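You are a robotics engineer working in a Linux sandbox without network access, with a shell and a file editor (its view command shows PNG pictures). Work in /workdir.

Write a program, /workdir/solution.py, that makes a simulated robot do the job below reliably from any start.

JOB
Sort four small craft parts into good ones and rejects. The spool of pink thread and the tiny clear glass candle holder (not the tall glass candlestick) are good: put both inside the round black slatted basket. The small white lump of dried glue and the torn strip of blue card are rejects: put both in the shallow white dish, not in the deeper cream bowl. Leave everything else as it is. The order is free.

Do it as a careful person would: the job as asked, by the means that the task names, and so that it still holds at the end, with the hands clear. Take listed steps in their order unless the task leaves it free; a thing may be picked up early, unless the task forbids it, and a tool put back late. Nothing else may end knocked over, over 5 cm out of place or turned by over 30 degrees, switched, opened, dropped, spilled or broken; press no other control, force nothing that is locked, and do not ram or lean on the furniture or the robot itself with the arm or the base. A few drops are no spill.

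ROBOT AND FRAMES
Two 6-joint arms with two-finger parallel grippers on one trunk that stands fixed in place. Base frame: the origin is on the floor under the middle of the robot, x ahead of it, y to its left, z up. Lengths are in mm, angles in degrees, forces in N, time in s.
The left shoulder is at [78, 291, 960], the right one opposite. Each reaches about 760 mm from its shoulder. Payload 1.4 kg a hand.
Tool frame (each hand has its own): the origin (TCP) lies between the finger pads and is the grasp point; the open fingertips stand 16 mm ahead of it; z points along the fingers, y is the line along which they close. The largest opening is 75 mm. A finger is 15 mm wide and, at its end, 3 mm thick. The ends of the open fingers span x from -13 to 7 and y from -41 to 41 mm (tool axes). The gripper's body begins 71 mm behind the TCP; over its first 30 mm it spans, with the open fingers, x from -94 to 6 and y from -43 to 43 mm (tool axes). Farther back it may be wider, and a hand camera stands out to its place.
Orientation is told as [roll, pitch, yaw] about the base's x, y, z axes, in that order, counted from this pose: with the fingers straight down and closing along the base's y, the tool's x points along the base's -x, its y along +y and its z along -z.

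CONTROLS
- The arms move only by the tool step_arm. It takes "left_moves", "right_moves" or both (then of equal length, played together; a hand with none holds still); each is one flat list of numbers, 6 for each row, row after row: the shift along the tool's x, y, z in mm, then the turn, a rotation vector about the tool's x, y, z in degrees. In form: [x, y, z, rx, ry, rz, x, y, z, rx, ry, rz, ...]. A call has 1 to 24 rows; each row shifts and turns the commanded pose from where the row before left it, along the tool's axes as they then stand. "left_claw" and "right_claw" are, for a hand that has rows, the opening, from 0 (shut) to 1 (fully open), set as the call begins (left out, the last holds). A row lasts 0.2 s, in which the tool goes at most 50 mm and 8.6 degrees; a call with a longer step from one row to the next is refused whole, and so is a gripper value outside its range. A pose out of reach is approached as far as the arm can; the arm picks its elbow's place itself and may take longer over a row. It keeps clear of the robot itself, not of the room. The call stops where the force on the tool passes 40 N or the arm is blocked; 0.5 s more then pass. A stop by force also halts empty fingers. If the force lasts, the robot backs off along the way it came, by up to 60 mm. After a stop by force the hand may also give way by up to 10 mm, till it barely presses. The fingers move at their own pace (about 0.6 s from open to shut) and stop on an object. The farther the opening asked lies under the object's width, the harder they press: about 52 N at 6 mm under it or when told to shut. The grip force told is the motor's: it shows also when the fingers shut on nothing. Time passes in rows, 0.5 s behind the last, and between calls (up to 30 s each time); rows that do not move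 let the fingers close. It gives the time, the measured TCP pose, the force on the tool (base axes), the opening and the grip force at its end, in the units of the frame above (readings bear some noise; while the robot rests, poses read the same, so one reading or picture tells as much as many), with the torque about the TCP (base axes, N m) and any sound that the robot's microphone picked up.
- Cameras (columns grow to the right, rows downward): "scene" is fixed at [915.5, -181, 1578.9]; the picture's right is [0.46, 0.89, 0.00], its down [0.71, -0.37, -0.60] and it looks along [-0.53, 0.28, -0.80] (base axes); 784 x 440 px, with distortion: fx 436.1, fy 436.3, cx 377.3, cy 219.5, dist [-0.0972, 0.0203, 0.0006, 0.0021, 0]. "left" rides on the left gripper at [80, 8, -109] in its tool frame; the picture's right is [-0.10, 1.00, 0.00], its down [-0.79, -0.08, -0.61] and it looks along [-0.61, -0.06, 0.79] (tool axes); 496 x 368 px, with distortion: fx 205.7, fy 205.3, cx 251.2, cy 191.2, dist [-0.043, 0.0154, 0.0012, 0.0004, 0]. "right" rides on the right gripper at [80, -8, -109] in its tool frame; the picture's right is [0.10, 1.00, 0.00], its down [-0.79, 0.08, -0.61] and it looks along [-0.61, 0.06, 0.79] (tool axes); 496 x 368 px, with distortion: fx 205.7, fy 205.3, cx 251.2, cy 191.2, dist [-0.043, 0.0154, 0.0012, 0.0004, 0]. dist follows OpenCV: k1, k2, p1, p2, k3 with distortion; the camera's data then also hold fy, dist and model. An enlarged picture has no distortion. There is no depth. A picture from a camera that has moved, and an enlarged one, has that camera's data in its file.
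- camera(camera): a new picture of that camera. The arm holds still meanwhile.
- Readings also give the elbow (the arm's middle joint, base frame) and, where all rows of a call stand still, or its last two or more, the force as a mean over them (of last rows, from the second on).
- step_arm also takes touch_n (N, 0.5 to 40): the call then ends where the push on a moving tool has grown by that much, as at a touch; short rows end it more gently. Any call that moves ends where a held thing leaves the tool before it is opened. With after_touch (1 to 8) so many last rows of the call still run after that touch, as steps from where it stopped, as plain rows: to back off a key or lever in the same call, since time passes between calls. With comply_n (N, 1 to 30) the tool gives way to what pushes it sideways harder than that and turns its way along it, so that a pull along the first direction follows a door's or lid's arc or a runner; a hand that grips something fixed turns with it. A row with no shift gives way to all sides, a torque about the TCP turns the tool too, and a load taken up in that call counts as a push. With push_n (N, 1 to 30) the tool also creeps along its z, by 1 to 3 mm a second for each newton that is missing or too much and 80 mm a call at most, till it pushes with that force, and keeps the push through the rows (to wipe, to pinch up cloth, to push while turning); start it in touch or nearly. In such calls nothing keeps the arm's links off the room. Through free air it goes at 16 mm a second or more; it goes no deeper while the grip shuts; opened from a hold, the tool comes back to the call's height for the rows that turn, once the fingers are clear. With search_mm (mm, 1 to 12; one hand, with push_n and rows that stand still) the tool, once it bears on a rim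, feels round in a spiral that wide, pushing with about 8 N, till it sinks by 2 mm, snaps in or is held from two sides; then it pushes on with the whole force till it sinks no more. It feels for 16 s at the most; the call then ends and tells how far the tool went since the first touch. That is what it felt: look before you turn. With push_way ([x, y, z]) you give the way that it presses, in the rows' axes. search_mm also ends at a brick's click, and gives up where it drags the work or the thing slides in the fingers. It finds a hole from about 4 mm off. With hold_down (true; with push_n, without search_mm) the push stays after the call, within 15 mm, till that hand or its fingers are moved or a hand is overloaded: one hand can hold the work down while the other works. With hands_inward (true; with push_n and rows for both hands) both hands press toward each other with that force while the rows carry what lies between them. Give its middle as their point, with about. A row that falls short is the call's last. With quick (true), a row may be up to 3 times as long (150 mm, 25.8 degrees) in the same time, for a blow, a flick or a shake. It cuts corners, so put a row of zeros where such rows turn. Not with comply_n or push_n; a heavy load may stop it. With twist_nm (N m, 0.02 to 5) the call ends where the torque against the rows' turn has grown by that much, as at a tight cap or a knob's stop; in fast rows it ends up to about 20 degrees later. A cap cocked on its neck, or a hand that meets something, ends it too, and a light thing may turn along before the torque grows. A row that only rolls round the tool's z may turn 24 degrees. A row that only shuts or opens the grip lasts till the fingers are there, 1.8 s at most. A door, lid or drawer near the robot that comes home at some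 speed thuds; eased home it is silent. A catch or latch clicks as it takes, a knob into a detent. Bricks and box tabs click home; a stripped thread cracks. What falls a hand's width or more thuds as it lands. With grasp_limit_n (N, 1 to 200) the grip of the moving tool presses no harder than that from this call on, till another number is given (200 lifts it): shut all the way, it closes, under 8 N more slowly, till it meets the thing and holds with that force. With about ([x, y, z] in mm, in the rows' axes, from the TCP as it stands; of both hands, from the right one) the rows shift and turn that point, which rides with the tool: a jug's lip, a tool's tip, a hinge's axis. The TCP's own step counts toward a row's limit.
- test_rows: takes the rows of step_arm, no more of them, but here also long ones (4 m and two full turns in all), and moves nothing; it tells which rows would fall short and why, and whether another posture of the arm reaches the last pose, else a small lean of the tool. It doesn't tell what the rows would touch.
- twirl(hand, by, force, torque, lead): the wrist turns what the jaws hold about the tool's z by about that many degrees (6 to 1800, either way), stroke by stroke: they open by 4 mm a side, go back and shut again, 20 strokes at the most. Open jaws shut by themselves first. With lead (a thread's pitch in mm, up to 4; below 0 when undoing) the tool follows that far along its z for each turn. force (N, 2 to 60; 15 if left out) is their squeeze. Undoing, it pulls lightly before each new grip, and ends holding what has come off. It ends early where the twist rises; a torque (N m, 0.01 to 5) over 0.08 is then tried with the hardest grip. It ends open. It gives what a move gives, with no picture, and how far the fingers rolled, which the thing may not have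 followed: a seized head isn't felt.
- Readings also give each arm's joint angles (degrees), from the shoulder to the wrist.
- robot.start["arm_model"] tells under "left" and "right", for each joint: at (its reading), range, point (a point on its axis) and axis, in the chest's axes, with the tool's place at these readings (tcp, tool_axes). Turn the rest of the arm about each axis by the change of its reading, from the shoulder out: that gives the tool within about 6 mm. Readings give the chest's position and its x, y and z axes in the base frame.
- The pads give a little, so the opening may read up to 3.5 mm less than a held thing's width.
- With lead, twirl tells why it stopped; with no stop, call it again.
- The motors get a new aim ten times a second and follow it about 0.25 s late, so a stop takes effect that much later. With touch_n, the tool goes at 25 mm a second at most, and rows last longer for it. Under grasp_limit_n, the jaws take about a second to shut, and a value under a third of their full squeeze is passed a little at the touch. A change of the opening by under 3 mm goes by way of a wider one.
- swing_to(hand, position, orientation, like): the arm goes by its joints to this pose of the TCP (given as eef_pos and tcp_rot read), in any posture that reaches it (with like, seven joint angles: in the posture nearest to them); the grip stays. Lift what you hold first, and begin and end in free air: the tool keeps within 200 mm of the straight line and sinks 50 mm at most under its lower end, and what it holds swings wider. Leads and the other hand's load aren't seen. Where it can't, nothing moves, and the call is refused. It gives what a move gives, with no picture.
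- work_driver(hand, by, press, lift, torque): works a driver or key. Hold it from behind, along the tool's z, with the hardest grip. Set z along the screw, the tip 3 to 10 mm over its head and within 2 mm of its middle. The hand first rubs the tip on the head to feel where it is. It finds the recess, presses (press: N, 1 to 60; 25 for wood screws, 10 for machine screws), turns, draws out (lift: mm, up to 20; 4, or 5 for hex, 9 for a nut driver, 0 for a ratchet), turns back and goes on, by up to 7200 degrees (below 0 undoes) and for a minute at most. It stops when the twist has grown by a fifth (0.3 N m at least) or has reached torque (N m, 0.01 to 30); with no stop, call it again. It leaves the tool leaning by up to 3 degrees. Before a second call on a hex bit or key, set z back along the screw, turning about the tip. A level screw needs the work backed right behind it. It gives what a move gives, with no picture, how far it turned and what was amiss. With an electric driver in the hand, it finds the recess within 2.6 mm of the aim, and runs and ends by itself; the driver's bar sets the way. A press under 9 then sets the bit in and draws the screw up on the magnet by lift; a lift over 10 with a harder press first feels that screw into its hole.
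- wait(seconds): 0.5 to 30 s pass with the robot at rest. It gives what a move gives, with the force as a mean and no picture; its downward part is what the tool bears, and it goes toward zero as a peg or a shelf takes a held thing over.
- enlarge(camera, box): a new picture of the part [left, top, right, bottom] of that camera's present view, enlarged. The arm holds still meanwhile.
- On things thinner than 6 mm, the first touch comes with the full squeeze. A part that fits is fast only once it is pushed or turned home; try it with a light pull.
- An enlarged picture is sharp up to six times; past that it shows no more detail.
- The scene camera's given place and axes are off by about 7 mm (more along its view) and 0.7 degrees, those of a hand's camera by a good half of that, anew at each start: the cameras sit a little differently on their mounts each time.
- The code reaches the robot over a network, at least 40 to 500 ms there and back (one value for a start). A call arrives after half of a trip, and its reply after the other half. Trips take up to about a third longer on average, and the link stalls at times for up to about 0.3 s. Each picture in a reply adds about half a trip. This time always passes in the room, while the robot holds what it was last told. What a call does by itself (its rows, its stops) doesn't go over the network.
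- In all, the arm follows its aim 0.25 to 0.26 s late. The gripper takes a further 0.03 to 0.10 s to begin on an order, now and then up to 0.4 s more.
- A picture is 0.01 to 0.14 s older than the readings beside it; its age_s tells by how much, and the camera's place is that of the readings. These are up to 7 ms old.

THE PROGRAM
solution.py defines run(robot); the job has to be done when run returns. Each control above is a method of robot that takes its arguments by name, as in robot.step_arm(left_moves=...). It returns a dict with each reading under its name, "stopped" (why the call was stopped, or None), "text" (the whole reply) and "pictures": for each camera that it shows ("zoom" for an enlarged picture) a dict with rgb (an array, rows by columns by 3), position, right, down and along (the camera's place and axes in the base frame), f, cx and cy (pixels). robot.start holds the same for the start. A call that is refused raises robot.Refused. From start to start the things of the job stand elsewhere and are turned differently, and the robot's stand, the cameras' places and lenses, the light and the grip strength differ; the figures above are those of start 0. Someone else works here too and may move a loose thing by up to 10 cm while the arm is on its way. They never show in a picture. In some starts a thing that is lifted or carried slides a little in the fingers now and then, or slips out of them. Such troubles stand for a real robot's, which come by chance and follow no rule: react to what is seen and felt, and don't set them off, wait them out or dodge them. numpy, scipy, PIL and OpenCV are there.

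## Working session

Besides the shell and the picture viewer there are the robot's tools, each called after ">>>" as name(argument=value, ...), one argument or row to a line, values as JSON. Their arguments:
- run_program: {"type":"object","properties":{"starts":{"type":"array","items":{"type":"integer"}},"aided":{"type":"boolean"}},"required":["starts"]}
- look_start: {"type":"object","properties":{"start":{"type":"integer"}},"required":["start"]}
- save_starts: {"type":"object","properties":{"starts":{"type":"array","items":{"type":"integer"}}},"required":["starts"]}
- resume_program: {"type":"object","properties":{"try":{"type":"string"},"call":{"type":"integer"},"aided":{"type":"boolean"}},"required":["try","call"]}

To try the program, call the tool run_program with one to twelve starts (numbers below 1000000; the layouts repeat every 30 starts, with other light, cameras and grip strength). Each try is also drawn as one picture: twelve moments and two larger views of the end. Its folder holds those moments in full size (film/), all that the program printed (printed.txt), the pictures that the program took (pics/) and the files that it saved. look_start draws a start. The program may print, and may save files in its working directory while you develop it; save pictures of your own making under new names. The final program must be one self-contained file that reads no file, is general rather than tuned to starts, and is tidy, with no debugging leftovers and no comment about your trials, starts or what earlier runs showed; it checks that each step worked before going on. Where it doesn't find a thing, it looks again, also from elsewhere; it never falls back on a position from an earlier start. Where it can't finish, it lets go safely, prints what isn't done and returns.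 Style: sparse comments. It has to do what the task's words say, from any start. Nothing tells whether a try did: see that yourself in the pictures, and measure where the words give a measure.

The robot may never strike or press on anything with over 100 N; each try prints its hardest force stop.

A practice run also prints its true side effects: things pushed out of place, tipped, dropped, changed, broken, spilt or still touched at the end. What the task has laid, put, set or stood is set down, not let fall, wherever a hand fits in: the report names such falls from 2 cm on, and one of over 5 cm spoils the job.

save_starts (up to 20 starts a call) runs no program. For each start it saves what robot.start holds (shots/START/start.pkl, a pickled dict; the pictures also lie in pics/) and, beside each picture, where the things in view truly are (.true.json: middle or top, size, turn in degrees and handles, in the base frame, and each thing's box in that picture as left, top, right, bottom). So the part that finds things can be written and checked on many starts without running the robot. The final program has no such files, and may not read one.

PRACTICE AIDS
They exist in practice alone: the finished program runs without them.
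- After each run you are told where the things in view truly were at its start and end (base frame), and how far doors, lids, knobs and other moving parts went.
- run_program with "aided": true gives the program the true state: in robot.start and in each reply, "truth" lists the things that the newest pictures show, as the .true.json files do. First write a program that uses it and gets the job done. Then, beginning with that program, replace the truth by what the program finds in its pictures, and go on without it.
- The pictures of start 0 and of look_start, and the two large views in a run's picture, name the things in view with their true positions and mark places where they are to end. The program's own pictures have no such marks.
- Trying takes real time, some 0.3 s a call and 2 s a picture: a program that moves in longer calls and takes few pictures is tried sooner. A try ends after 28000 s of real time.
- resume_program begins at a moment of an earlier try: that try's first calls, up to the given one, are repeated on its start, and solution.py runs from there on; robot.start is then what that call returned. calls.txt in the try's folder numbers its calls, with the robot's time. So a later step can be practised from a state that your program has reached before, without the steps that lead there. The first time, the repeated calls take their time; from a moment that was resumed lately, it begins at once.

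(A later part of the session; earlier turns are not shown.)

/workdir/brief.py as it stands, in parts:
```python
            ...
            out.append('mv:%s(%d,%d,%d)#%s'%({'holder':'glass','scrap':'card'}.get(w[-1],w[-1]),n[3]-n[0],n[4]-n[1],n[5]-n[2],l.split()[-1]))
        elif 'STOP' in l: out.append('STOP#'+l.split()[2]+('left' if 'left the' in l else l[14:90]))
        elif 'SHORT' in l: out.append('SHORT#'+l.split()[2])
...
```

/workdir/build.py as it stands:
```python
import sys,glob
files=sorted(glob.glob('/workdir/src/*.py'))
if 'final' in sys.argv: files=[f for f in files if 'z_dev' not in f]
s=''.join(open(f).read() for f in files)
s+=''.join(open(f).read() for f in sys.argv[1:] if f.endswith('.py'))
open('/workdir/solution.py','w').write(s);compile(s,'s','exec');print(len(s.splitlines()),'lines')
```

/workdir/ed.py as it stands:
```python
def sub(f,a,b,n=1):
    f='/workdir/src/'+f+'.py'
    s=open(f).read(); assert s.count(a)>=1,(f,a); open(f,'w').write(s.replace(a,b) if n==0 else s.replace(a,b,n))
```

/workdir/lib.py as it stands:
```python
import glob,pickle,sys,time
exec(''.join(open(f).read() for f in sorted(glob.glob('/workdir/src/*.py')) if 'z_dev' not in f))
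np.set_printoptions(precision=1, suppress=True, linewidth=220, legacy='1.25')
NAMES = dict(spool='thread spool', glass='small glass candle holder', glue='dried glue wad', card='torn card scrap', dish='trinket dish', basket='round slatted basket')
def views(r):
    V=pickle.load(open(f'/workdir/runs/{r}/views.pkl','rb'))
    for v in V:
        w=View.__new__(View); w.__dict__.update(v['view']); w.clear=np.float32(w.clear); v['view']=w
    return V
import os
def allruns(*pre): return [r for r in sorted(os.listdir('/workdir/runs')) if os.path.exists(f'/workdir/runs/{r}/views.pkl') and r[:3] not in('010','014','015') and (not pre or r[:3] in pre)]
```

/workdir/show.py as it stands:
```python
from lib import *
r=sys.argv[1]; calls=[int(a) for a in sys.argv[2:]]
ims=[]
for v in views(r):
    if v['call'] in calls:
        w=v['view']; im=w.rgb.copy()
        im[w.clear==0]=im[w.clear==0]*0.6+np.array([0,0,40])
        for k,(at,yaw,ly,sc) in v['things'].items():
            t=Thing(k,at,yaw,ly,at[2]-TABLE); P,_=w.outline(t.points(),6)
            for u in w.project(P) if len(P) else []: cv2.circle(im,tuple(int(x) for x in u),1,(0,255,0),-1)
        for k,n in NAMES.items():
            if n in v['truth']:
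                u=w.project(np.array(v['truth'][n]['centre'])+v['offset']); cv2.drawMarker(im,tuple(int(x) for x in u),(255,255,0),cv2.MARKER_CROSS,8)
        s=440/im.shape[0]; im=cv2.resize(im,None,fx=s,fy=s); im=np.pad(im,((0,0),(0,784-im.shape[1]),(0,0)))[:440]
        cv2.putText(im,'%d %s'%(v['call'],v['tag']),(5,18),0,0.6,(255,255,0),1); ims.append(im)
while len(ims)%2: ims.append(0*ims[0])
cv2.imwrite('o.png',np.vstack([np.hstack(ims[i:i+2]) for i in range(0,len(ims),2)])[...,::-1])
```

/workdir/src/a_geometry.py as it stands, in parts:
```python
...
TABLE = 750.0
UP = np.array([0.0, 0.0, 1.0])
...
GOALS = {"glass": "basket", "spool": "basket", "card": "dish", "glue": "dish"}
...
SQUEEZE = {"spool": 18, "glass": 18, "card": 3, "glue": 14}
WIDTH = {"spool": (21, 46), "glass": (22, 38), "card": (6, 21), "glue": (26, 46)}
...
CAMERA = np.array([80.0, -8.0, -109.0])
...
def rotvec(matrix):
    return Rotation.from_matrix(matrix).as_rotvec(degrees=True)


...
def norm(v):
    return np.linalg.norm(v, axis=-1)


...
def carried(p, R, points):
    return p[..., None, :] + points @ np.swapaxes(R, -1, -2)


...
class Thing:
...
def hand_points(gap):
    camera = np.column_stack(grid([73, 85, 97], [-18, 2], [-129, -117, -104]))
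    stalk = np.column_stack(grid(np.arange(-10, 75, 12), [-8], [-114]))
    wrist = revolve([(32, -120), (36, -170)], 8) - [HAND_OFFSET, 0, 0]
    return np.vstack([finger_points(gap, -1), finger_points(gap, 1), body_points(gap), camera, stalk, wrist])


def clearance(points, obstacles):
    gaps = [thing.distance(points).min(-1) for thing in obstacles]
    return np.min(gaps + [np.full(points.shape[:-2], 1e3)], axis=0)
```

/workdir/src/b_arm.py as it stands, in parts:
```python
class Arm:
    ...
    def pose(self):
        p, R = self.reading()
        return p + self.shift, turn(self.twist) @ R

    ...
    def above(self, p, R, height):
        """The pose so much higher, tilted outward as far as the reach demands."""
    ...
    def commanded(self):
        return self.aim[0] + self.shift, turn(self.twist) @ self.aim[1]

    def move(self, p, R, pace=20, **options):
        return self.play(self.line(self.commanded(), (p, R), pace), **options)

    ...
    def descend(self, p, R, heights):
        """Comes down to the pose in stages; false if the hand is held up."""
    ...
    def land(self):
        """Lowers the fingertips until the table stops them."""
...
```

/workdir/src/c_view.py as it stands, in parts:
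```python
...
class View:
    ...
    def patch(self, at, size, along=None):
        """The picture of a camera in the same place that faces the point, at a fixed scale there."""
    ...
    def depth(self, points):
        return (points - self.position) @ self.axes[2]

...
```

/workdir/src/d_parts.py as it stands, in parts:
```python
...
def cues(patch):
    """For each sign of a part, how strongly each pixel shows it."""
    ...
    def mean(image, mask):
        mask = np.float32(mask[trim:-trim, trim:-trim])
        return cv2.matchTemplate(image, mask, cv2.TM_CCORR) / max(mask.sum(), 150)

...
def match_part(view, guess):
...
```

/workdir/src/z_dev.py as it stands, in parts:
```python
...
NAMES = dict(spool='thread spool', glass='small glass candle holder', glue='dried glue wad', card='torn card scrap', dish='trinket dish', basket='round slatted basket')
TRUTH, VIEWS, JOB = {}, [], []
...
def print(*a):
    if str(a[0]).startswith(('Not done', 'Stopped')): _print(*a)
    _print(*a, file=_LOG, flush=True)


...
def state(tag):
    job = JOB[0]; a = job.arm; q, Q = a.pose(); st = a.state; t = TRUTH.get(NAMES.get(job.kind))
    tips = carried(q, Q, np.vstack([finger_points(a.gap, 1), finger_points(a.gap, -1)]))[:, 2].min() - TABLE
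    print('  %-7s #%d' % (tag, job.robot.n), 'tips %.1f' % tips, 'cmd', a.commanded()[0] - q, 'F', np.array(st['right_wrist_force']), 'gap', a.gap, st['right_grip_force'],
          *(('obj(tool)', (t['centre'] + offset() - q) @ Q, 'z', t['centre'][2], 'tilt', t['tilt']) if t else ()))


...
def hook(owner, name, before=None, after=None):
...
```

View /workdir/o.png

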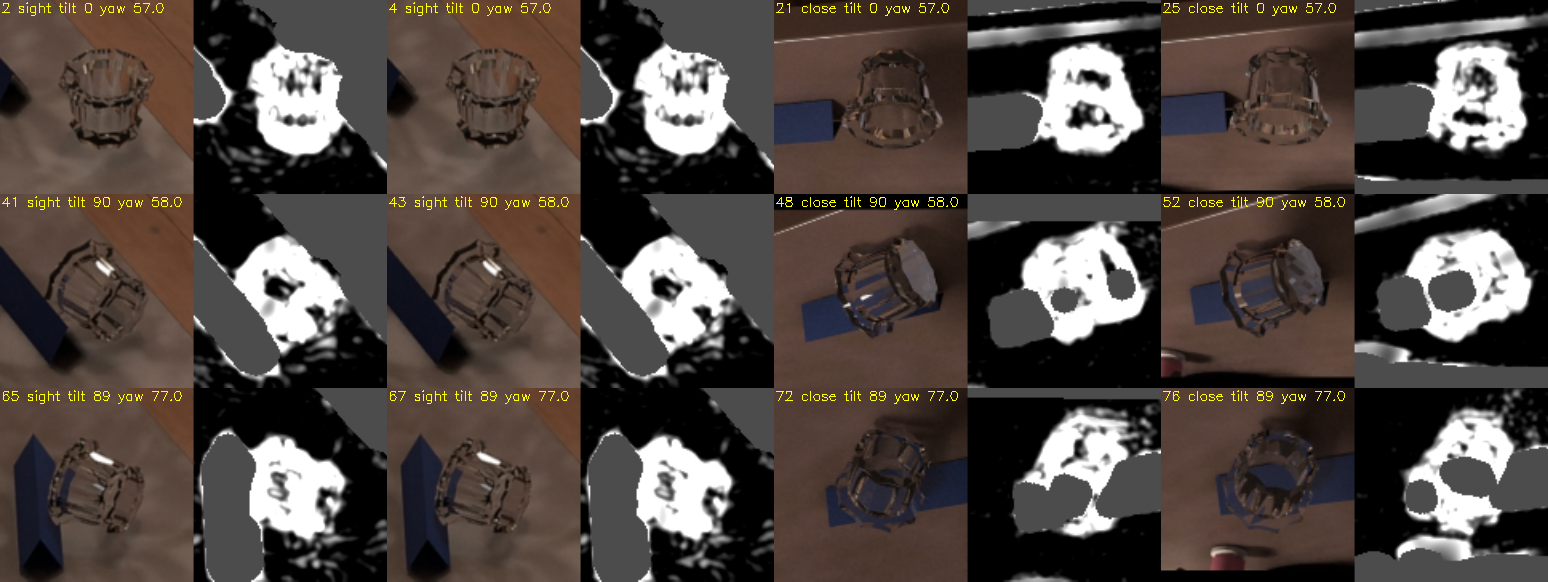

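```bash
cd /workdir && cat > e.py <<'EOF'
from ed import sub
sub('e_plan','def plan_grasp(arm, part, obstacles, goal, failed):\n    """Pose and opening with which to take the part, leaning as far as the reach to its goal calls for."""',
 'def plan_grasp(arm, part, obstacles, goal, failed, last):\n    """Pose and opening with which to take the part, leaning as far as the reach to its goal calls for.\n\n    It shuns the attitudes that have failed, and keeps to the last pose where it can.\n    """')
sub('e_plan','''    cost += np.minimum(0.3 * norm(rotvec(R @ arm.pose()[1].T)), 3)
''','''    if last is not None:
        cost += np.clip(norm(rotvec(R @ last[1].T)) - 3, 0, 10)
''')
sub('f_job','self.failed[kind])\n            if plan is None','self.failed[kind], last)\n            if plan is None')
sub('e_plan','0.02 * np.abs(swing)','0.04 * np.abs(swing)')
sub('e_plan','9 if goal.kind == "basket" else 4)','9 if goal.kind == "basket" else 6)')
sub('f_job','(700, 20), (700, 35), (670, 52))','(700, 12), (690, 30))')
sub('b_arm','''        """Lowers the fingertips until the table stops them."""''','''        """Lowers the fingertips until the table stops them; gives how much higher it is than mapped."""''')
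sub('b_arm','''                break

    def settle(self, gap, force):
        """Lands the fingertips and narrows them to the gap, lifting them off the table if it holds them back."""
        self.land()
''','''                break
        return carried(*self.pose(), hand_points(self.gap))[:, 2].min() - TABLE - 1

    def narrow(self, gap, force):
        """Narrows the landed fingertips to the gap, lifting them off the table if it holds them back."""
''')
sub('f_job','''    def pick(self, kind):
''','''    def straddle(self, kind, p, R):
        """Sets the fingertips on the table around a low part, moved along the line of sight if its height was off."""
        arm = self.arm
        line = self.things[kind].at - (p + LOW_LOOK * UP + R @ CAMERA)
        slide = line * np.clip(arm.land(), -7, 7) / line[2]
        if norm(slide[:2]) > 3.5:
            self.things[kind].at += slide
            arm.move(*arm.above(*arm.pose(), 15), pace=8)
            arm.descend(p + slide, R, (8, 1))
            arm.land()
        arm.narrow(WIDTH[kind][1] + 2, SQUEEZE[kind])

    def pick(self, kind):
''')
sub('f_job','arm.settle(WIDTH[kind][1] + 2, SQUEEZE[kind])','self.straddle(kind, *pose)')
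sub('f_job','arm.above(p, R, 70))','arm.above(p, R, HIGH_LOOK))')
sub('f_job','arm.above(p, R, 34))','arm.above(p, R, LOW_LOOK))')
sub('a_geometry','\n# Grip height','HIGH_LOOK, LOW_LOOK = 70, 34\n\n# Grip height')
sub('z_dev',"hook(Arm, 'settle', lambda a, *g: setattr(a, 'n0', 0), lambda r, a, *g: a.n0 > 1 and state('! eased'))\nhook(Arm, 'land', None, lambda r, a: (setattr(a, 'n0', a.n0 + 1), state('landed')))",
"hook(Arm, 'narrow', lambda a, *g: setattr(a, 'n0', 0), lambda r, a, *g: a.n0 > 0 and state('! eased'))\nhook(Arm, 'land', None, lambda r, a: (setattr(a, 'n0', getattr(a, 'n0', 0) + 1), state('landed')))\nhook(Arm, 'steer', None, lambda r, a, p, R, **k: JOB[0].load is not None and print('    steer #%d' % a.robot.n, 'miss', a.pose()[0] - p, 'z %.0f' % (p[2] - TABLE), 'cmd', a.commanded()[0] - a.pose()[0], 'F', np.array(a.state['right_wrist_force']), 'room %.1f' % clearance(carried(*a.pose(), hand_points(a.gap)), [JOB[0].things[GOALS[JOB[0].kind]]])))")
sub('z_dev',"            TRUTH[t['name']] = t\n","""            elif old and t['name'] in (NAMES['dish'], NAMES['basket'], 'ring light') and (t['centre'] != old['centre'] or t['tilt'] > 1):
                print('  NUDGE', t['name'], np.array(t['centre']) - old['centre'], 'yaw', t['yaw'] - old['yaw'], 'tilt', t['tilt'], 'call', s.n)
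            TRUTH[t['name']] = t
""")
EOF
python3 e.py && python3 build.py && sed -i "s/        elif 'STOP' in l/        elif 'NUDGE' in l: out.append('nudge#'+l.split()[-1])\n        elif l.startswith('landed'): out.append('L'+l.split()[3])\n        elif 'STOP' in l/" brief.py && grep -n "STOP" brief.py
```

```text
1312 lines
16:        elif 'STOP' in l: out.append('STOP#'+l.split()[2]+('left' if 'left the' in l else l[14:90]))
```

>>> run_program(
  starts=[204,223,228,241,246,250,254,265],
  aided=true,
)

```text
start 204: the program ran to its end; ended at 487 s after 256 calls; force stops 0; side effects: thread spool was let fall 4 cm into its place; small glass candle holder was let fall 4 cm into its place; picture: runs/024_start204/film.png
truly, at the start (base frame, mm): thread spool middle [682.0, 11.0, 771.0], turned -100.0 degrees; round slatted basket middle [793.0, -120.0, 788.0], turned 146.0 degrees; small glass candle holder middle [453.0, 50.0, 764.0], turned -142.0 degrees; dried glue wad middle [428.0, 150.0, 756.0], turned -149.0 degrees; trinket dish middle [617.0, 115.0, 762.0], turned -45.0 degrees; torn card scrap middle [595.0, -64.0, 759.0], turned 15.0 degrees; ring light middle [620.0, 286.0, 955.0], turned -45.0 degrees; ring light key middle [599.0, 274.0, 772.0], slid to -0.0 (shut 0.0, open 2.0); eraser middle [659.0, -196.0, 756.0], turned -45.0 degrees
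truly, at the end (base frame, mm): thread spool middle [768.0, -147.0, 775.0], turned -125.0 degrees; round slatted basket middle [793.0, -120.0, 788.0], turned 146.0 degrees; small glass candle holder middle [792.0, -111.0, 768.0], turned -174.0 degrees; dried glue wad middle [508.0, 59.0, 756.0], turned 88.0 degrees; trinket dish middle [617.0, 115.0, 762.0], turned -45.0 degrees; torn card scrap middle [619.0, 109.0, 769.0], turned 26.0 degrees; glue dish middle [246.0, 719.0, 763.0], turned -26.0 degrees; glued vase middle [361.0, 613.0, 802.0], turned -45.0 degrees; flat glue brush middle [93.0, 810.0, 756.0], turned -53.0 degrees; silver glitter jar lid middle [239.0, 834.0, 866.0], turned -45.0 degrees; shallow plastic tub middle [379.0, 633.0, 777.0], turned -28.0 degrees; silver glitter jar middle [239.0, 834.0, 811.0], turned -45.0 degrees; glue bottle lid middle [166.0, 894.0, 861.0], turned 105.0 degrees
truly, parts that move: ring light key slides from 0 (shut) to 2 (open) mm: -0 at the start, -0 to -0 on the way, -0 at the end
Not done: the glue is not in the dish.

start 223: the program ran to its end; ended at 308 s after 151 calls; force stops 0; side effects: none; picture: runs/024_start223/film.png
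truly, at the start (base frame, mm): thread spool middle [449.0, -153.0, 771.0], turned 107.0 degrees; round slatted basket middle [624.0, -33.0, 788.0], turned -45.0 degrees; small glass candle holder middle [359.0, 17.0, 764.0], turned 135.0 degrees; dried glue wad middle [309.0, 146.0, 756.0], turned -42.0 degrees; trinket dish middle [489.0, 99.0, 762.0], turned -127.0 degrees; torn card scrap middle [403.0, -75.0, 759.0], turned -124.0 degrees; ring light middle [479.0, 286.0, 955.0], turned -45.0 degrees; ring light key middle [457.0, 274.0, 772.0], slid to -0.0 (shut 0.0, open 2.0); wide glue brush middle [589.0, 139.0, 756.0], turned -41.0 degrees; brush water cup middle [561.0, 366.0, 793.0], turned -45.0 degrees; bead bowl middle [629.0, 262.0, 773.0], turned -45.0 degrees
truly, at the end (base frame, mm): thread spool middle [627.0, -2.0, 775.0], turned 145.0 degrees; round slatted basket middle [624.0, -33.0, 788.0], turned -45.0 degrees; small glass candle holder middle [638.0, -40.0, 768.0], turned 115.0 degrees; dried glue wad middle [475.0, 80.0, 767.0], turned -67.0 degrees; trinket dish middle [490.0, 98.0, 762.0], turned -127.0 degrees; torn card scrap middle [491.0, 100.0, 769.0], turned 143.0 degrees; glued vase middle [219.0, 613.0, 802.0], turned -45.0 degrees; shallow plastic tub middle [238.0, 633.0, 777.0], turned -28.0 degrees; glue dish middle [105.0, 719.0, 763.0], turned -26.0 degrees; silver glitter jar lid middle [97.0, 834.0, 866.0], turned -45.0 degrees; silver glitter jar middle [97.0, 834.0, 811.0], turned -45.0 degrees; flat glue brush middle [-49.0, 810.0, 756.0], turned -53.0 degrees; tall glass candlestick middle [190.0, 861.0, 852.0], turned -35.0 degrees; glue bottle lid middle [24.0, 894.0, 861.0], turned 105.0 degrees; print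 key middle [295.0, 868.0, 1007.0], slid to -0.0 (shut 0.0, open 2.0); plastic offcut middle [23.0, 851.0, 751.0], turned -38.0 degrees
truly, parts that move: ring light key slides from 0 (shut) to 2 (open) mm: -0 at the start, -0 to -0 on the way, -0 at the end; tripod clamp jaw slides from -2 (shut) to 20 (open) mm: -0.3 at the start, -0.3 to -0.3 on the way, -0.3 at the end; tripod head turns from 0 (shut) to 25 (open) degrees: 0.2 at the start, 0.2 to 0.2 on the way, 0.2 at the end; print key slides from 0 (shut) to 2 (open) mm: -0 at the start, -0 to -0 on the way, -0 at the end

start 228: the program ran to its end; ended at 241 s after 146 calls; force stops 0; side effects: none; picture: runs/024_start228/film.png
truly, at the start (base frame, mm): thread spool middle [505.0, -212.0, 771.0], turned 147.0 degrees; round slatted basket middle [617.0, -130.0, 788.0], turned -39.0 degrees; small glass candle holder middle [497.0, -76.0, 764.0], turned -45.0 degrees; dried glue wad middle [339.0, 79.0, 756.0], turned 131.0 degrees; trinket dish middle [470.0, 47.0, 762.0], turned 101.0 degrees; torn card scrap middle [395.0, -121.0, 759.0], turned -77.0 degrees; ring light middle [549.0, 215.0, 955.0], turned -45.0 degrees; eraser middle [589.0, -267.0, 756.0], turned -45.0 degrees; ring light key middle [528.0, 203.0, 772.0], slid to -0.0 (shut 0.0, open 2.0)
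truly, at the end (base frame, mm): thread spool middle [593.0, -138.0, 775.0], turned 154.0 degrees; round slatted basket middle [617.0, -130.0, 788.0], turned -39.0 degrees; small glass candle holder middle [625.0, -148.0, 768.0], turned -5.0 degrees; dried glue wad middle [472.0, 27.0, 765.0], turned 106.0 degrees; trinket dish middle [470.0, 46.0, 762.0], turned 101.0 degrees; torn card scrap middle [468.0, 49.0, 767.0], turned -154.0 degrees; glue dish middle [176.0, 648.0, 763.0], turned -26.0 degrees; glued vase middle [290.0, 542.0, 802.0], turned -45.0 degrees; silver glitter jar lid middle [168.0, 764.0, 866.0], turned -45.0 degrees; flat glue brush middle [22.0, 739.0, 756.0], turned -53.0 degrees; shallow plastic tub middle [309.0, 562.0, 777.0], turned -28.0 degrees; silver glitter jar middle [168.0, 764.0, 811.0], turned -45.0 degrees; glue bottle lid middle [95.0, 823.0, 861.0], turned 105.0 degrees; glue bottle middle [95.0, 823.0, 807.0], turned 105.0 degrees; tall glass candlestick middle [261.0, 790.0, 852.0], turned -35.0 degrees
truly, parts that move: ring light key slides from 0 (shut) to 2 (open) mm: -0 at the start, -0 to -0 on the way, -0 at the end; tripod clamp jaw slides from -2 (shut) to 20 (open) mm: -0.3 at the start, -0.3 to -0.3 on the way, -0.3 at the end; tripod head turns from 0 (shut) to 25 (open) degrees: 0.2 at the start, 0.2 to 0.2 on the way, 0.2 at the end

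start 241: the program ran to its end; ended at 258 s after 161 calls; force stops 0; side effects: none; picture: runs/024_start241/film.png
truly, at the start (base frame, mm): thread spool middle [526.0, -233.0, 771.0], turned 47.0 degrees; round slatted basket middle [695.0, -104.0, 788.0], turned -45.0 degrees; small glass candle holder middle [445.0, -55.0, 764.0], turned -125.0 degrees; dried glue wad middle [429.0, -118.0, 756.0], turned -54.0 degrees; trinket dish middle [567.0, 14.0, 762.0], turned 65.0 degrees; torn card scrap middle [478.0, -165.0, 759.0], turned -8.0 degrees; ring light middle [549.0, 215.0, 955.0], turned -45.0 degrees; eraser middle [589.0, -267.0, 756.0], turned -45.0 degrees; ring light key middle [528.0, 203.0, 772.0], slid to -0.0 (shut 0.0, open 2.0)
truly, at the end (base frame, mm): thread spool middle [684.0, -107.0, 775.0], turned 61.0 degrees; round slatted basket middle [695.0, -104.0, 788.0], turned -45.0 degrees; small glass candle holder middle [718.0, -111.0, 768.0], turned -163.0 degrees; dried glue wad middle [562.0, 7.0, 772.0], turned -64.0 degrees; trinket dish middle [567.0, 14.0, 762.0], turned 65.0 degrees; torn card scrap middle [568.0, 16.0, 767.0], turned -41.0 degrees; glue dish middle [176.0, 648.0, 763.0], turned -26.0 degrees; silver glitter jar lid middle [168.0, 764.0, 866.0], turned -45.0 degrees; glued vase middle [290.0, 542.0, 802.0], turned -45.0 degrees; flat glue brush middle [22.0, 739.0, 756.0], turned -53.0 degrees; silver glitter jar middle [168.0, 764.0, 811.0], turned -45.0 degrees; shallow plastic tub middle [309.0, 562.0, 777.0], turned -28.0 degrees; glue bottle lid middle [95.0, 823.0, 861.0], turned 105.0 degrees; glue bottle middle [95.0, 823.0, 807.0], turned 105.0 degrees; tall glass candlestick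 middle [260.0, 790.0, 852.0], turned -35.0 degrees
truly, parts that move: ring light key slides from 0 (shut) to 2 (open) mm: -0 at the start, -0 to -0 on the way, -0 at the end; tripod clamp jaw slides from -2 (shut) to 20 (open) mm: -0.3 at the start, -0.3 to -0.3 on the way, -0.3 at the end

start 246: the program ran to its end; ended at 300 s after 149 calls; force stops 0; side effects: none; picture: runs/024_start246/film.png
truly, at the start (base frame, mm): thread spool middle [525.0, -106.0, 771.0], turned -164.0 degrees; round slatted basket middle [624.0, -33.0, 788.0], turned -45.0 degrees; small glass candle holder middle [446.0, -114.0, 764.0], turned -129.0 degrees; dried glue wad middle [279.0, 65.0, 756.0], turned -47.0 degrees; trinket dish middle [480.0, 66.0, 762.0], turned 129.0 degrees; torn card scrap middle [383.0, -44.0, 759.0], turned -26.0 degrees; ring light middle [479.0, 286.0, 955.0], turned -45.0 degrees; ring light key middle [457.0, 274.0, 772.0], slid to -0.0 (shut 0.0, open 2.0); eraser middle [518.0, -196.0, 756.0], turned -45.0 degrees; wide glue brush middle [589.0, 139.0, 756.0], turned -41.0 degrees; brush water cup middle [561.0, 366.0, 793.0], turned -45.0 degrees; bead bowl middle [629.0, 262.0, 773.0], turned -45.0 degrees
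truly, at the end (base frame, mm): thread spool middle [601.0, -35.0, 775.0], turned -179.0 degrees; round slatted basket middle [624.0, -33.0, 788.0], turned -45.0 degrees; small glass candle holder middle [637.0, -43.0, 768.0], turned -128.0 degrees; dried glue wad middle [479.0, 66.0, 774.0], turned 50.0 degrees; trinket dish middle [480.0, 66.0, 762.0], turned 129.0 degrees; torn card scrap middle [487.0, 59.0, 772.0], turned 34.0 degrees; glued vase middle [219.0, 613.0, 802.0], turned -45.0 degrees; shallow plastic tub middle [238.0, 633.0, 777.0], turned -28.0 degrees; glue dish middle [105.0, 719.0, 763.0], turned -26.0 degrees; silver glitter jar lid middle [97.0, 834.0, 866.0], turned -45.0 degrees; silver glitter jar middle [97.0, 834.0, 811.0], turned -45.0 degrees; flat glue brush middle [-49.0, 810.0, 756.0], turned -53.0 degrees; tall glass candlestick middle [190.0, 861.0, 852.0], turned -35.0 degrees; glue bottle lid middle [24.0, 894.0, 861.0], turned 105.0 degrees; glue bottle middle [24.0, 894.0, 807.0], turned 105.0 degrees
truly, parts that move: ring light key slides from 0 (shut) to 2 (open) mm: -0 at the start, -0 to -0 on the way, -0 at the end

start 250: the program ran to its end; ended at 535 s after 316 calls; force stops 1, the hardest at 40 N; side effects: none; picture: runs/024_start250/film.png
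truly, at the start (base frame, mm): thread spool middle [485.0, 19.0, 771.0], turned -154.0 degrees; round slatted basket middle [638.0, -22.0, 788.0], turned 44.0 degrees; small glass candle holder middle [447.0, 91.0, 764.0], turned 147.0 degrees; dried glue wad middle [325.0, 48.0, 756.0], turned 144.0 degrees; trinket dish middle [511.0, 150.0, 762.0], turned -45.0 degrees; torn card scrap middle [501.0, -74.0, 759.0], turned 156.0 degrees; ring light middle [514.0, 321.0, 955.0], turned -45.0 degrees; ring light key middle [493.0, 309.0, 772.0], slid to -0.0 (shut 0.0, open 2.0); eraser middle [553.0, -161.0, 756.0], turned -45.0 degrees; wide glue brush middle [624.0, 175.0, 756.0], turned -41.0 degrees
truly, at the end (base frame, mm): thread spool middle [629.0, -27.0, 775.0], turned -166.0 degrees; round slatted basket middle [641.0, -18.0, 788.0], turned 41.0 degrees; small glass candle holder middle [665.0, -17.0, 768.0], turned 139.0 degrees; dried glue wad middle [513.0, 165.0, 764.0], turned 76.0 degrees; trinket dish middle [511.0, 150.0, 762.0], turned -45.0 degrees; torn card scrap middle [511.0, 146.0, 777.0], turned -127.0 degrees; glued vase middle [254.0, 648.0, 802.0], turned -45.0 degrees; shallow plastic tub middle [273.0, 668.0, 777.0], turned -28.0 degrees; glue dish middle [140.0, 755.0, 763.0], turned -26.0 degrees; silver glitter jar lid middle [133.0, 870.0, 866.0], turned -45.0 degrees; flat glue brush middle [-14.0, 845.0, 756.0], turned -53.0 degrees; silver glitter jar middle [133.0, 870.0, 811.0], turned -45.0 degrees; glue bottle lid middle [60.0, 929.0, 861.0], turned 105.0 degrees
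truly, parts that move: ring light key slides from 0 (shut) to 2 (open) mm: -0 at the start, -0 to -0 on the way, -0 at the end

start 254: the program ran to its end; ended at 296 s after 147 calls; force stops 0; side effects: none; picture: runs/024_start254/film.png
truly, at the start (base frame, mm): thread spool middle [571.0, 16.0, 771.0], turned -138.0 degrees; round slatted basket middle [675.0, -99.0, 788.0], turned 121.0 degrees; small glass candle holder middle [432.0, 70.0, 764.0], turned 12.0 degrees; dried glue wad middle [322.0, 154.0, 756.0], turned -83.0 degrees; trinket dish middle [546.0, 115.0, 762.0], turned -45.0 degrees; torn card scrap middle [497.0, -63.0, 759.0], turned 160.0 degrees; ring light middle [549.0, 286.0, 955.0], turned -45.0 degrees; ring light key middle [528.0, 274.0, 772.0], slid to -0.0 (shut 0.0, open 2.0); eraser middle [589.0, -196.0, 756.0], turned -45.0 degrees
truly, at the end (base frame, mm): thread spool middle [656.0, -106.0, 775.0], turned -151.0 degrees; round slatted basket middle [675.0, -99.0, 788.0], turned 121.0 degrees; small glass candle holder middle [697.0, -104.0, 768.0], turned -13.0 degrees; dried glue wad middle [525.0, 102.0, 768.0], turned -69.0 degrees; trinket dish middle [546.0, 115.0, 762.0], turned -45.0 degrees; torn card scrap middle [549.0, 116.0, 767.0], turned -61.0 degrees; glued vase middle [290.0, 613.0, 802.0], turned -45.0 degrees; glue dish middle [176.0, 719.0, 763.0], turned -26.0 degrees; shallow plastic tub middle [309.0, 633.0, 777.0], turned -28.0 degrees; silver glitter jar lid middle [168.0, 834.0, 866.0], turned -45.0 degrees; flat glue brush middle [22.0, 810.0, 756.0], turned -53.0 degrees; silver glitter jar middle [168.0, 834.0, 811.0], turned -45.0 degrees; glue bottle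 lid middle [95.0, 894.0, 861.0], turned 105.0 degrees; glue bottle middle [95.0, 894.0, 807.0], turned 105.0 degrees; tall glass candlestick middle [261.0, 861.0, 852.0], turned -35.0 degrees
truly, parts that move: ring light key slides from 0 (shut) to 2 (open) mm: -0 at the start, -0 to -0 on the way, -0 at the end

start 265: the program ran to its end; ended at 302 s after 188 calls; force stops 0; side effects: none; picture: runs/024_start265/film.png
truly, at the start (base frame, mm): thread spool middle [485.0, -151.0, 771.0], turned 163.0 degrees; round slatted basket middle [728.0, -111.0, 788.0], turned 152.0 degrees; small glass candle holder middle [630.0, 45.0, 764.0], turned 44.0 degrees; dried glue wad middle [441.0, 20.0, 756.0], turned -41.0 degrees; trinket dish middle [546.0, 115.0, 762.0], turned -45.0 degrees; torn card scrap middle [574.0, 3.0, 759.0], turned -136.0 degrees; ring light middle [549.0, 286.0, 955.0], turned -45.0 degrees; eraser middle [589.0, -196.0, 756.0], turned -45.0 degrees; ring light key middle [528.0, 274.0, 772.0], slid to -0.0 (shut 0.0, open 2.0)
truly, at the end (base frame, mm): thread spool middle [712.0, -121.0, 775.0], turned 159.0 degrees; round slatted basket middle [728.0, -113.0, 788.0], turned 152.0 degrees; small glass candle holder middle [753.0, -115.0, 768.0], turned 30.0 degrees; dried glue wad middle [539.0, 131.0, 764.0], turned -121.0 degrees; trinket dish middle [546.0, 115.0, 762.0], turned -46.0 degrees; torn card scrap middle [558.0, 112.0, 773.0], turned -140.0 degrees; glued vase middle [290.0, 613.0, 802.0], turned -45.0 degrees; glue dish middle [176.0, 719.0, 763.0], turned -26.0 degrees; shallow plastic tub middle [309.0, 633.0, 777.0], turned -28.0 degrees; silver glitter jar lid middle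 [168.0, 834.0, 866.0], turned -45.0 degrees; flat glue brush middle [22.0, 810.0, 756.0], turned -53.0 degrees; silver glitter jar middle [168.0, 834.0, 811.0], turned -45.0 degrees; glue bottle lid middle [95.0, 894.0, 861.0], turned 105.0 degrees; tall glass candlestick middle [260.0, 861.0, 852.0], turned -35.0 degrees
truly, parts that move: ring light key slides from 0 (shut) to 2 (open) mm: -0 at the start, -0 to -0 on the way, -0 at the end
```

```bash
cd /workdir; python3 brief.py 024 | cut -c1-600
```

```text
024_start204 
   GLASS s0.99(-2,-1) s0.93(-3,-2) g30.1 f38 f38 mv:glass(18,4,-37)#33 
   SPOOL s0.77(0,0) s0.77(3,0) s0.87(-2,-2) s0.81(-2,-2) g26.2 f40 f41 mv:spool(-1,8,-39)#72 
   CARD s0.88(-1,0) mv:card(67,17,0)#84 ! lost none (close 0.34) !failed#89 gap75.0 ! not inside card none survey 
   CARD s0.73(0,-2) s0.64(0,-3) L0.8 mv:card(4,3,0)#110 g7.4 f11 STOP#113left !putback#114 gap0.0 ! not inside card none survey 
   CARD s0.78(0,-3) s0.68(-1,-5) L2.1 g16.2 f13 f12 mv:card(-2,3,-8)#149 
   GLUE s0.85(-11,12) s0.95(-13,14) L7.0 L7.3 g34.2 f21 STOP#180left !putback#181 gap9.8 ! not inside glue none survey over over over over over survey over over over over over survey over over over over over Not done: the glue is not in the dish.
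024_start223 
   GLASS s0.81(-1,5) s0.93(-2,2) g31.1 f1 f1 
   SPOOL mv:spool(57,36,0)#42 mv:spool(27,17,0)#43 s0.64(-14,-8) s0.71(0,0) s0.77(0,0) s0.65(3,0) g26.2 f0 f0 
   CARD s0.90(0,2) s0.86(0,2) L-0.5 g15.9 f9 f9 nudge#103 STOP#103left !heldup#103 gap9.2 !notlowered nudge#104 STOP#104left !putback#104 gap0.7 
   GLUE s1.00(0,0) s1.01(0,1) L3.7 g36.1 f9 f9 mv:wad(5,2,-9)#139 mv:card(3,3,0)#139
024_start228 
   GLASS s0.83(1,0) s0.82(0,0) g30.4 f0 f0 
   SPOOL s0.76(-1,0) s0.72(-1,0) g26.1 f0 f0 mv:glass(4,1,0)#65 mv:spool(-1,0,-8)#68 mv:glass(4,-4,0)#68 
   CARD s0.90(0,-2) s0.89(-3,0) L2.6 mv:card(5,1,0)#88 g16.8 f8 f8 mv:card(-5,7,-6)#102 nudge#103 
   GLUE s0.98(1,3) s1.00(1,4) L1.3 g35.9 f20 f21 mv:wad(4,-11,-19)#134 mv:card(-4,10,-3)#134
024_start241 
   GLASS s0.87(0,0) mv:glass(3,15,0)#16 mv:glass(4,22,0)#17 mv:glass(3,27,0)#18 s0.81(-7,-36) s0.85(-3,-2) s0.84(-1,-1) s0.87(-2,-1) g30.1 f1 f1 
   SPOOL s0.81(-1,-2) s0.74(0,-4) g27.0 f0 f0 
   CARD s0.86(1,0) s0.84(1,-1) L-2.0 L-1.9 !eased#101 gap23.8 g16.9 f9 f9 mv:card(3,5,-5)#115 
   GLUE s0.99(0,-2) s1.05(2,-3) L-1.5 g36.8 f19 f20 mv:wad(4,8,-14)#149 mv:card(5,6,-3)#149
024_start246 
   GLASS s0.80(-2,0) s0.76(-4,-1) g30.9 f0 f0 
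   SPOOL s0.84(0,0) s0.76(1,-2) g26.1 f0 f0 
   CARD s0.86(-1,1) s0.84(0,0) L-1.2 g17.4 f8 f9 
   GLUE s1.02(-1,1) s1.07(-1,2) L0.4 L0.6 !eased#124 gap48.6 g36.7 f21 f20 mv:wad(14,17,-11)#137
024_start250 
   GLASS s0.78(-4,-1) s0.72(-3,-3) g30.4 f2 f2 mv:glass(2,1,-4)#33 
   SPOOL s0.89(0,-1) s0.79(0,-2) g26.0 f0 f0 nudge#68 
   CARD s0.88(3,-2) mv:card(53,-9,0)#80 s0.78(2,-4) s0.82(5,-2) s0.85(3,-1) s0.83(0,0) L1.4 STOP#98left !failed#102 gap75.0 ! not inside card none survey 
   CARD s0.73(1,-2) s0.72(3,-1) s0.66(2,-2) L1.9 nudge#128 mv:card(5,-7,0)#128 STOP#128stopped in row 3 (right hand): the force on the tool passed its limit at 40  mv:card(2,-4,0)#129 !failed#131 gap75.0 ! not inside card none survey 
   CARD s0.74(3,-3) s0.62(4,-2) L1.7 nudge#154 STOP#155left !failed#159 gap75.0 ! not inside card none 
   GLUE s0.92(0,-2) s0.96(3,-2) L5.6 L5.6 g34.4 f3 f3 mv:wad(0,1,-6)#199 ! not inside glass none survey survey 
   CARD s0.73(2,-1) s0.50(1,0) L2.1 g17.2 f10 nudge#232 STOP#232left !putback#233 gap0.0 ! not inside card none survey 
   CARD s0.76(1,-1) s0.42(1,-1) L2.2 STOP#259left !failed#263 gap74.8 ! not inside card none survey 
   CARD s0.81(2,0) s0.73(1,2) L3.4 L3.6 g17.2 f19 f19 mv:card(2,-1,-7)#301 ! not inside glass none ! not inside glue none survey
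024_start254 
   GLASS s0.87(0,3) s0.85(-3,0) g30.0 f1 f1 mv:glass(2,1,-5)#32 
   SPOOL s0.87(0,0) s0.77(0,-1) g26.8 f0 f0 
   CARD s0.88(1,-1) s0.83(0,0) L0.4 g16.6 f10 f10 mv:card(13,5,-8)#101 
   GLUE s1.09(0,2) s1.01(0,3) L3.0 g36.4 f12 f12 mv:wad(3,3,-12)#135 mv:card(5,2,-2)#135
024_start265 
   GLASS s0.73(-1,0) s0.78(-2,0) g31.0 f23 f18 nudge#38 mv:glass(5,1,-18)#38 nudge#39 
   SPOOL s0.79(-4,0) s0.82(-2,2) g27.0 f10 f8 mv:spool(3,1,-5)#72 
   CARD s0.81(0,0) s0.78(0,0) L4.7 L10.6 g10.8 f9 f9 nudge#110 
   GLUE s0.97(0,3) s1.09(0,6) L4.1 L4.5 !eased#136 gap48.0 g36.6 f6 f7 nudge#147 mv:wad(10,-6,-10)#149 nudge#150 ! not inside glue none survey over over over over over ! not inside glue none survey
```

```bash
cd /workdir && grep -A16 -m1 "PICK glue" runs/024_start204/dev.txt | cut -c1-190; python3 - <<'EOF'
from lib import *
T=[]
for v in views('024_start204'):
    t=v['truth'].get(NAMES['glue'])
    if t and v['tag'] in('close','sight','hand') and 160<v['call']<215:
        w=v['view']; c=t['centre']+v['offset']; P=w.patch(c,80)
        if P.clear.mean()<.6 or w.depth(c)<40: continue
        p=match_part(w,Thing('glue',c)); S=cues(w.patch(c,110))
        im=np.hstack([P.rgb[...,::-1]]+[np.uint8(255*S[k][22:-22,22:-22,None]).repeat(3,2) for k in('pale','thin')]); im=cv2.resize(im,None,fx=1.4,fy=1.4)
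        cv2.putText(im,f"{v['call']} {v['tag']} tilt {t['tilt']} yaw {t['yaw']} s {p.score:.2f}",(1,12),0,0.45,(0,255,255),1); T.append(im)
while len(T)%3: T.append(0*T[0])
cv2.imwrite('o.png',np.vstack([np.hstack(T[i:i+3]) for i in range(0,len(T),3)]))
print(t)
EOF
```

```text
PICK glue 289.4 glue 0.94 at [393. 162.] yaw 320 err [-9.9  6.6] eyaw -1
  plan tilt 23 yaw 39 roll 55 gap 64 r 569 skew -30
  look #159 [] twist [ 0.7 -2.1 -1.7] shift [-11.9   3.1   6.7] mounts 6
  spot glue 0.85 at [391. 168.] yaw 320 err [-11.2  12.4] eyaw -1 (close 0.85)
  plan tilt 28 yaw 37 roll 55 gap 64 r 573 skew -30
  look #163 [] twist [ 0.7 -2.1 -1.7] shift [-11.9   3.1   6.7] mounts 6
  spot glue 0.95 at [389. 169.] yaw 320 err [-13.6  14.2] eyaw -1 (close 0.95)
  plan tilt 28 yaw 36 roll 55 gap 64 r 573 skew -30
  landed  #168 tips 7.0 cmd [ -3.9  -0.1 -24.9] F [ 1.3 -1.1  6. ] gap 65.0 0.2 obj(tool) [22.4 -6.7  6.9] z 756.0 tilt 19
  landed  #175 tips 7.3 cmd [ 0.5  0.5 -9. ] F [-8.8 -5.7  1.6] gap 64.8 0.0 obj(tool) [14.3 -4.  15.8] z 756.0 tilt 19
  down    #176 tips 7.7 cmd [-1.3 -1.7 -8.8] F [0.2 0.4 1.5] gap 48.2 0.1 obj(tool) [15.2 -1.3 14.3] z 756.0 tilt 19
  shut    #177 tips 7.8 cmd [-0.7 -1.5 -8.1] F [-4.  -3.7  0.9] gap 34.2 13.6 obj(tool) [15.7 -4.9 13.3] z 756.0 tilt 21
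  picked  #179 tips 44.7 cmd [ 3.5  4.4 13.5] F [-0.7  1.  -2.8] gap 34.2 13.6 obj(tool) [15.4 -5.1 14. ] z 792.0 tilt 22
  fall 21 [-23.1  -5.3   0.3   1.2  17. ]
  STOP call 180 stopped in row 11 (right hand): the held thing left the tool; the commanded pose is now the measured one
  ! putback #181 tips 68.7 cmd [-1.   0.1 -1.6] F [-7.5 -6.  -1.1] gap 9.8 0.0 obj(tool) [99.  -4.2 22.1] z 756.0 tilt 152
    steer #183 miss [ 4.2  3.3 17.7] z 61 cmd [ -5.4  -0.8 -10.3] F [-0.3  0.7  2. ] room 113.0
{'name': 'dried glue wad', 'centre': [508.0, 59.0, 756.0], 'size': [34.0, 40.0, 20.0], 'yaw': 88.0, 'tilt': 152, 'foot_top_z': [735.0, 777.0]}
```

View /workdir/o.png

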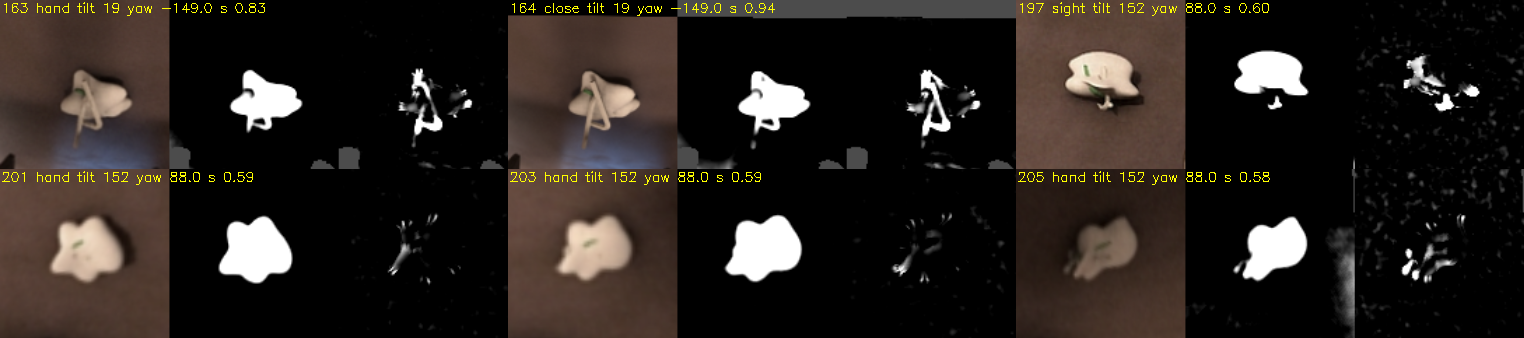

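```bash
cd /workdir && awk '/PICK card/{n++} n>=1' runs/024_start250/dev.txt | grep -E "plan|landed|shut|picked|failed|STOP|NUDGE|PICK|putback|inside" | cut -c1-170 | awk '!(/plan/ && $0==last){print} {last=$0}' | head -70; python3 show.py 024_start250 92 93 121 122 148 149
```

```text
PICK card 133.4 card 0.74 at [488. -66.] yaw 154 err [-0.5 -1.1] eyaw -2
  plan tilt 13 yaw -21 roll -55 gap 42 r 487 skew 0
  plan tilt 14 yaw -20 roll -53 gap 42 r 490 skew 0
  plan tilt 38 yaw -18 roll -44 gap 32 r 532 skew 6
  plan tilt 46 yaw -4 roll -25 gap 32 r 536 skew 30
  plan tilt 46 yaw -9 roll -29 gap 32 r 534 skew 24
  plan tilt 46 yaw -9 roll -30 gap 32 r 531 skew 24
  landed  #95 tips 1.4 cmd [ -2.6  -1.6 -10.9] F [-1.1 -0.3  3.2] gap 33.0 0.0 obj(tool) [ 4.5 -2.1 14.1] z 759.0 tilt 0
  shut    #97 tips 2.8 cmd [-4.3 -1.1 -9.6] F [-1.7 -1.   2.9] gap 13.7 5.9 obj(tool) [ 5.4  3.5 13.6] z 759.0 tilt 4
  STOP call 98 stopped in row 6 (right hand): the held thing left the tool; the commanded pose is now the measured one
  ! failed #102 tips 49.1 cmd [ 7.1  3.1 16.3] F [ 0.8  0.2 -1.2] gap 75.0 0.0 obj(tool) [36.9 -0.1 58.7] z 759.0 tilt 0
! not inside card none
PICK card 187.8 card 0.79 at [547. -65.] yaw -3 err [ 1.1 -1.4] eyaw -2
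  plan tilt 45 yaw -3 roll 3 gap 42 r 540 skew 30
  plan tilt 50 yaw -19 roll 9 gap 42 r 541 skew 24
  plan tilt 51 yaw -13 roll 14 gap 42 r 542 skew 30
  plan tilt 50 yaw -19 roll 9 gap 42 r 541 skew 24
  landed  #126 tips 1.9 cmd [ 2.6  1.9 -7.3] F [-5.2 -2.7  5.4] gap 42.0 0.0 obj(tool) [ 9.3  6.1 11.4] z 759.0 tilt 0
  NUDGE round slatted basket [2. 3. 0.] yaw -1.0 tilt 0 call 128
  STOP call 128 stopped in row 3 (right hand): the force on the tool passed its limit at 40 N (the readings are from after the stop); the commanded pose is now the measur
  shut    #128 tips 16.4 cmd [0. 0. 0.] F [ 3.7  2.2 -2.1] gap 0.0 24.5 obj(tool) [21.5  0.8 10.9] z 759.0 tilt 0
  ! failed #131 tips 44.2 cmd [ 6.7  4.  17.7] F [-0.7 -0.6 -2.6] gap 75.0 0.0 obj(tool) [46.7 11.5 44.3] z 759.0 tilt 0
! not inside card none
PICK card 235.8 card 0.87 at [554. -76.] yaw 10 err [ 1.4 -1.6] eyaw 0
  plan tilt 44 yaw 8 roll 8 gap 42 r 542 skew 24
  plan tilt 44 yaw 8 roll 8 gap 42 r 543 skew 24
  plan tilt 43 yaw 10 roll 11 gap 42 r 544 skew 23
  landed  #152 tips 1.7 cmd [ 3.9 -2.1 -9. ] F [-6.1 -2.3  6. ] gap 42.0 0.1 obj(tool) [3.6 4.5 9.1] z 759.0 tilt 0
  NUDGE round slatted basket [1. 1. 0.] yaw 0.0 tilt 0 call 154
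  shut    #154 tips 4.2 cmd [ -3.7  -3.5 -11.4] F [-3.9 -1.9  3.5] gap 14.5 4.2 obj(tool) [8.7 7.1 7.2] z 759.0 tilt 0
  STOP call 155 stopped in row 12 (right hand): the held thing left the tool; the commanded pose is now the measured one
  ! failed #159 tips 78.3 cmd [ 3.2  1.4 10.3] F [-0.3  0.  -2.4] gap 75.0 0.0 obj(tool) [61.   5.1 60.1] z 759.0 tilt 0
! not inside card none
PICK glue 283.6 glue 1.01 at [308.  60.] yaw 250 err [-4.6  3. ] eyaw -4
  plan tilt 19 yaw 5 roll 14 gap 64 r 436 skew 0
  plan tilt 19 yaw 4 roll 12 gap 64 r 435 skew -10
  plan tilt 19 yaw 3 roll 9 gap 64 r 437 skew -10
  landed  #176 tips 5.6 cmd [ -0.3  -5.6 -18. ] F [-0.6 -0.5  8.4] gap 63.2 0.0 obj(tool) [ 2.8  4.3 17.2] z 756.0 tilt 19
  landed  #183 tips 5.6 cmd [  0.3  -3.9 -11.5] F [-2.6 -1.5  5.4] gap 63.2 0.1 obj(tool) [ 1.3  5.9 18. ] z 756.0 tilt 19
  shut    #185 tips 5.5 cmd [ -0.5  -5.7 -11.2] F [0.2 0.8 4.9] gap 34.4 15.5 obj(tool) [ 2.8  4.8 17.2] z 756.0 tilt 19
  picked  #187 tips 47.5 cmd [2.7 3.  7.9] F [ 0.2 -0.3 -3. ] gap 34.4 15.2 obj(tool) [ 2.6  4.9 17.3] z 798.0 tilt 17
  inside glue glue 1.00 at [500. 178.] yaw 0 err [-0.6  4.7] eyaw -6
  inside spool spool 0.86 at [619. -22.] yaw 0 err [ 3.3 -1. ]
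! not inside glass none
  inside glue glue 1.00 at [500. 178.] yaw 0 err [-0.5  4.7] eyaw -6
PICK card 356.4 card 0.87 at [553. -79.] yaw 27 err [ 1.  -1.3] eyaw -2
  plan tilt 44 yaw 7 roll 7 gap 42 r 539 skew 6
  plan tilt 44 yaw 10 roll 10 gap 42 r 541 skew 6
  plan tilt 44 yaw 10 roll 10 gap 42 r 540 skew 6
  landed  #227 tips 2.1 cmd [ -6.   -0.2 -12.9] F [-1.9 -0.5  3.5] gap 42.0 0.1 obj(tool) [ 3.2  2.  10.1] z 759.0 tilt 0
  shut    #229 tips 2.2 cmd [ -6.9  -1.4 -12.9] F [-0.6 -0.5  3.6] gap 17.2 4.6 obj(tool) [4.3 1.5 9.1] z 759.0 tilt 2
  picked  #231 tips 39.9 cmd [ 4.8  2.  12.1] F [-1.2 -0.5 -2. ] gap 17.2 5.2 obj(tool) [5.4 2.2 9.1] z 796.0 tilt 2
  NUDGE round slatted basket [1. 2. 0.] yaw -1.0 tilt 0 call 232
  STOP call 232 stopped in row 3 (right hand): the held thing left the tool; the commanded pose is now the measured one
  ! putback #233 tips 88.3 cmd [1.2 1.5 2.4] F [-0.8  0.2  1.5] gap 0.0 0.1 obj(tool) [71.4  5.5 63.6] z 759.0 tilt 0
! not inside card none
PICK card 408.4 card 0.85 at [543. -78.] yaw 70 err [1.9 0.6] eyaw -1
  plan tilt 34 yaw 31 roll 37 gap 42 r 530 skew -6
  plan tilt 32 yaw 33 roll 40 gap 42 r 529 skew -6
  landed  #256 tips 2.2 cmd [ 0.4  1.  -7.2] F [-1.5 -1.3  4.8] gap 42.0 0.2 obj(tool) [ 1.5  2.4 12. ] z 759.0 tilt 0
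  shut    #258 tips 3.0 cmd [-3.5 -0.5 -8. ] F [-1.8 -0.9  3.6] gap 15.1 1.9 obj(tool) [ 3.4  2.8 11.3] z 759.0 tilt 0
  STOP call 259 stopped in row 10 (right hand): the held thing left the tool; the commanded pose is now the measured one
  ! failed #263 tips 73.4 cmd [ 3.5  0.3 10. ] F [ 0.3 -0.7 -2.6] gap 74.8 0.2 obj(tool) [54.  -1.3 60.7] z 759.0 tilt 0
! not inside card none
PICK card 455.1 card 0.86 at [545. -80.] yaw 70 err [ 1.9 -0.2] eyaw 2
  plan tilt 35 yaw 20 roll 25 gap 42 r 532 skew -18
  plan tilt 35 yaw 19 roll 25 gap 42 r 533 skew -18
  landed  #281 tips 3.4 cmd [ -5.    0.2 -13.4] F [-2.1 -1.2  3.9] gap 41.8 0.0 obj(tool) [ 5.1  1.5 10.5] z 759.0 tilt 0
  landed  #287 tips 3.6 cmd [ -1.2  -0.1 -10. ] F [-5.2 -1.4  3.5] gap 41.8 0.1 obj(tool) [ 0.8 -0.2 14.2] z 759.0 tilt 0
  shut    #289 tips 3.4 cmd [-5.2 -2.  -9.8] F [-2.7  0.1  2.9] gap 17.4 5.2 obj(tool) [ 4.3  2.6 11. ] z 759.0 tilt 3
```

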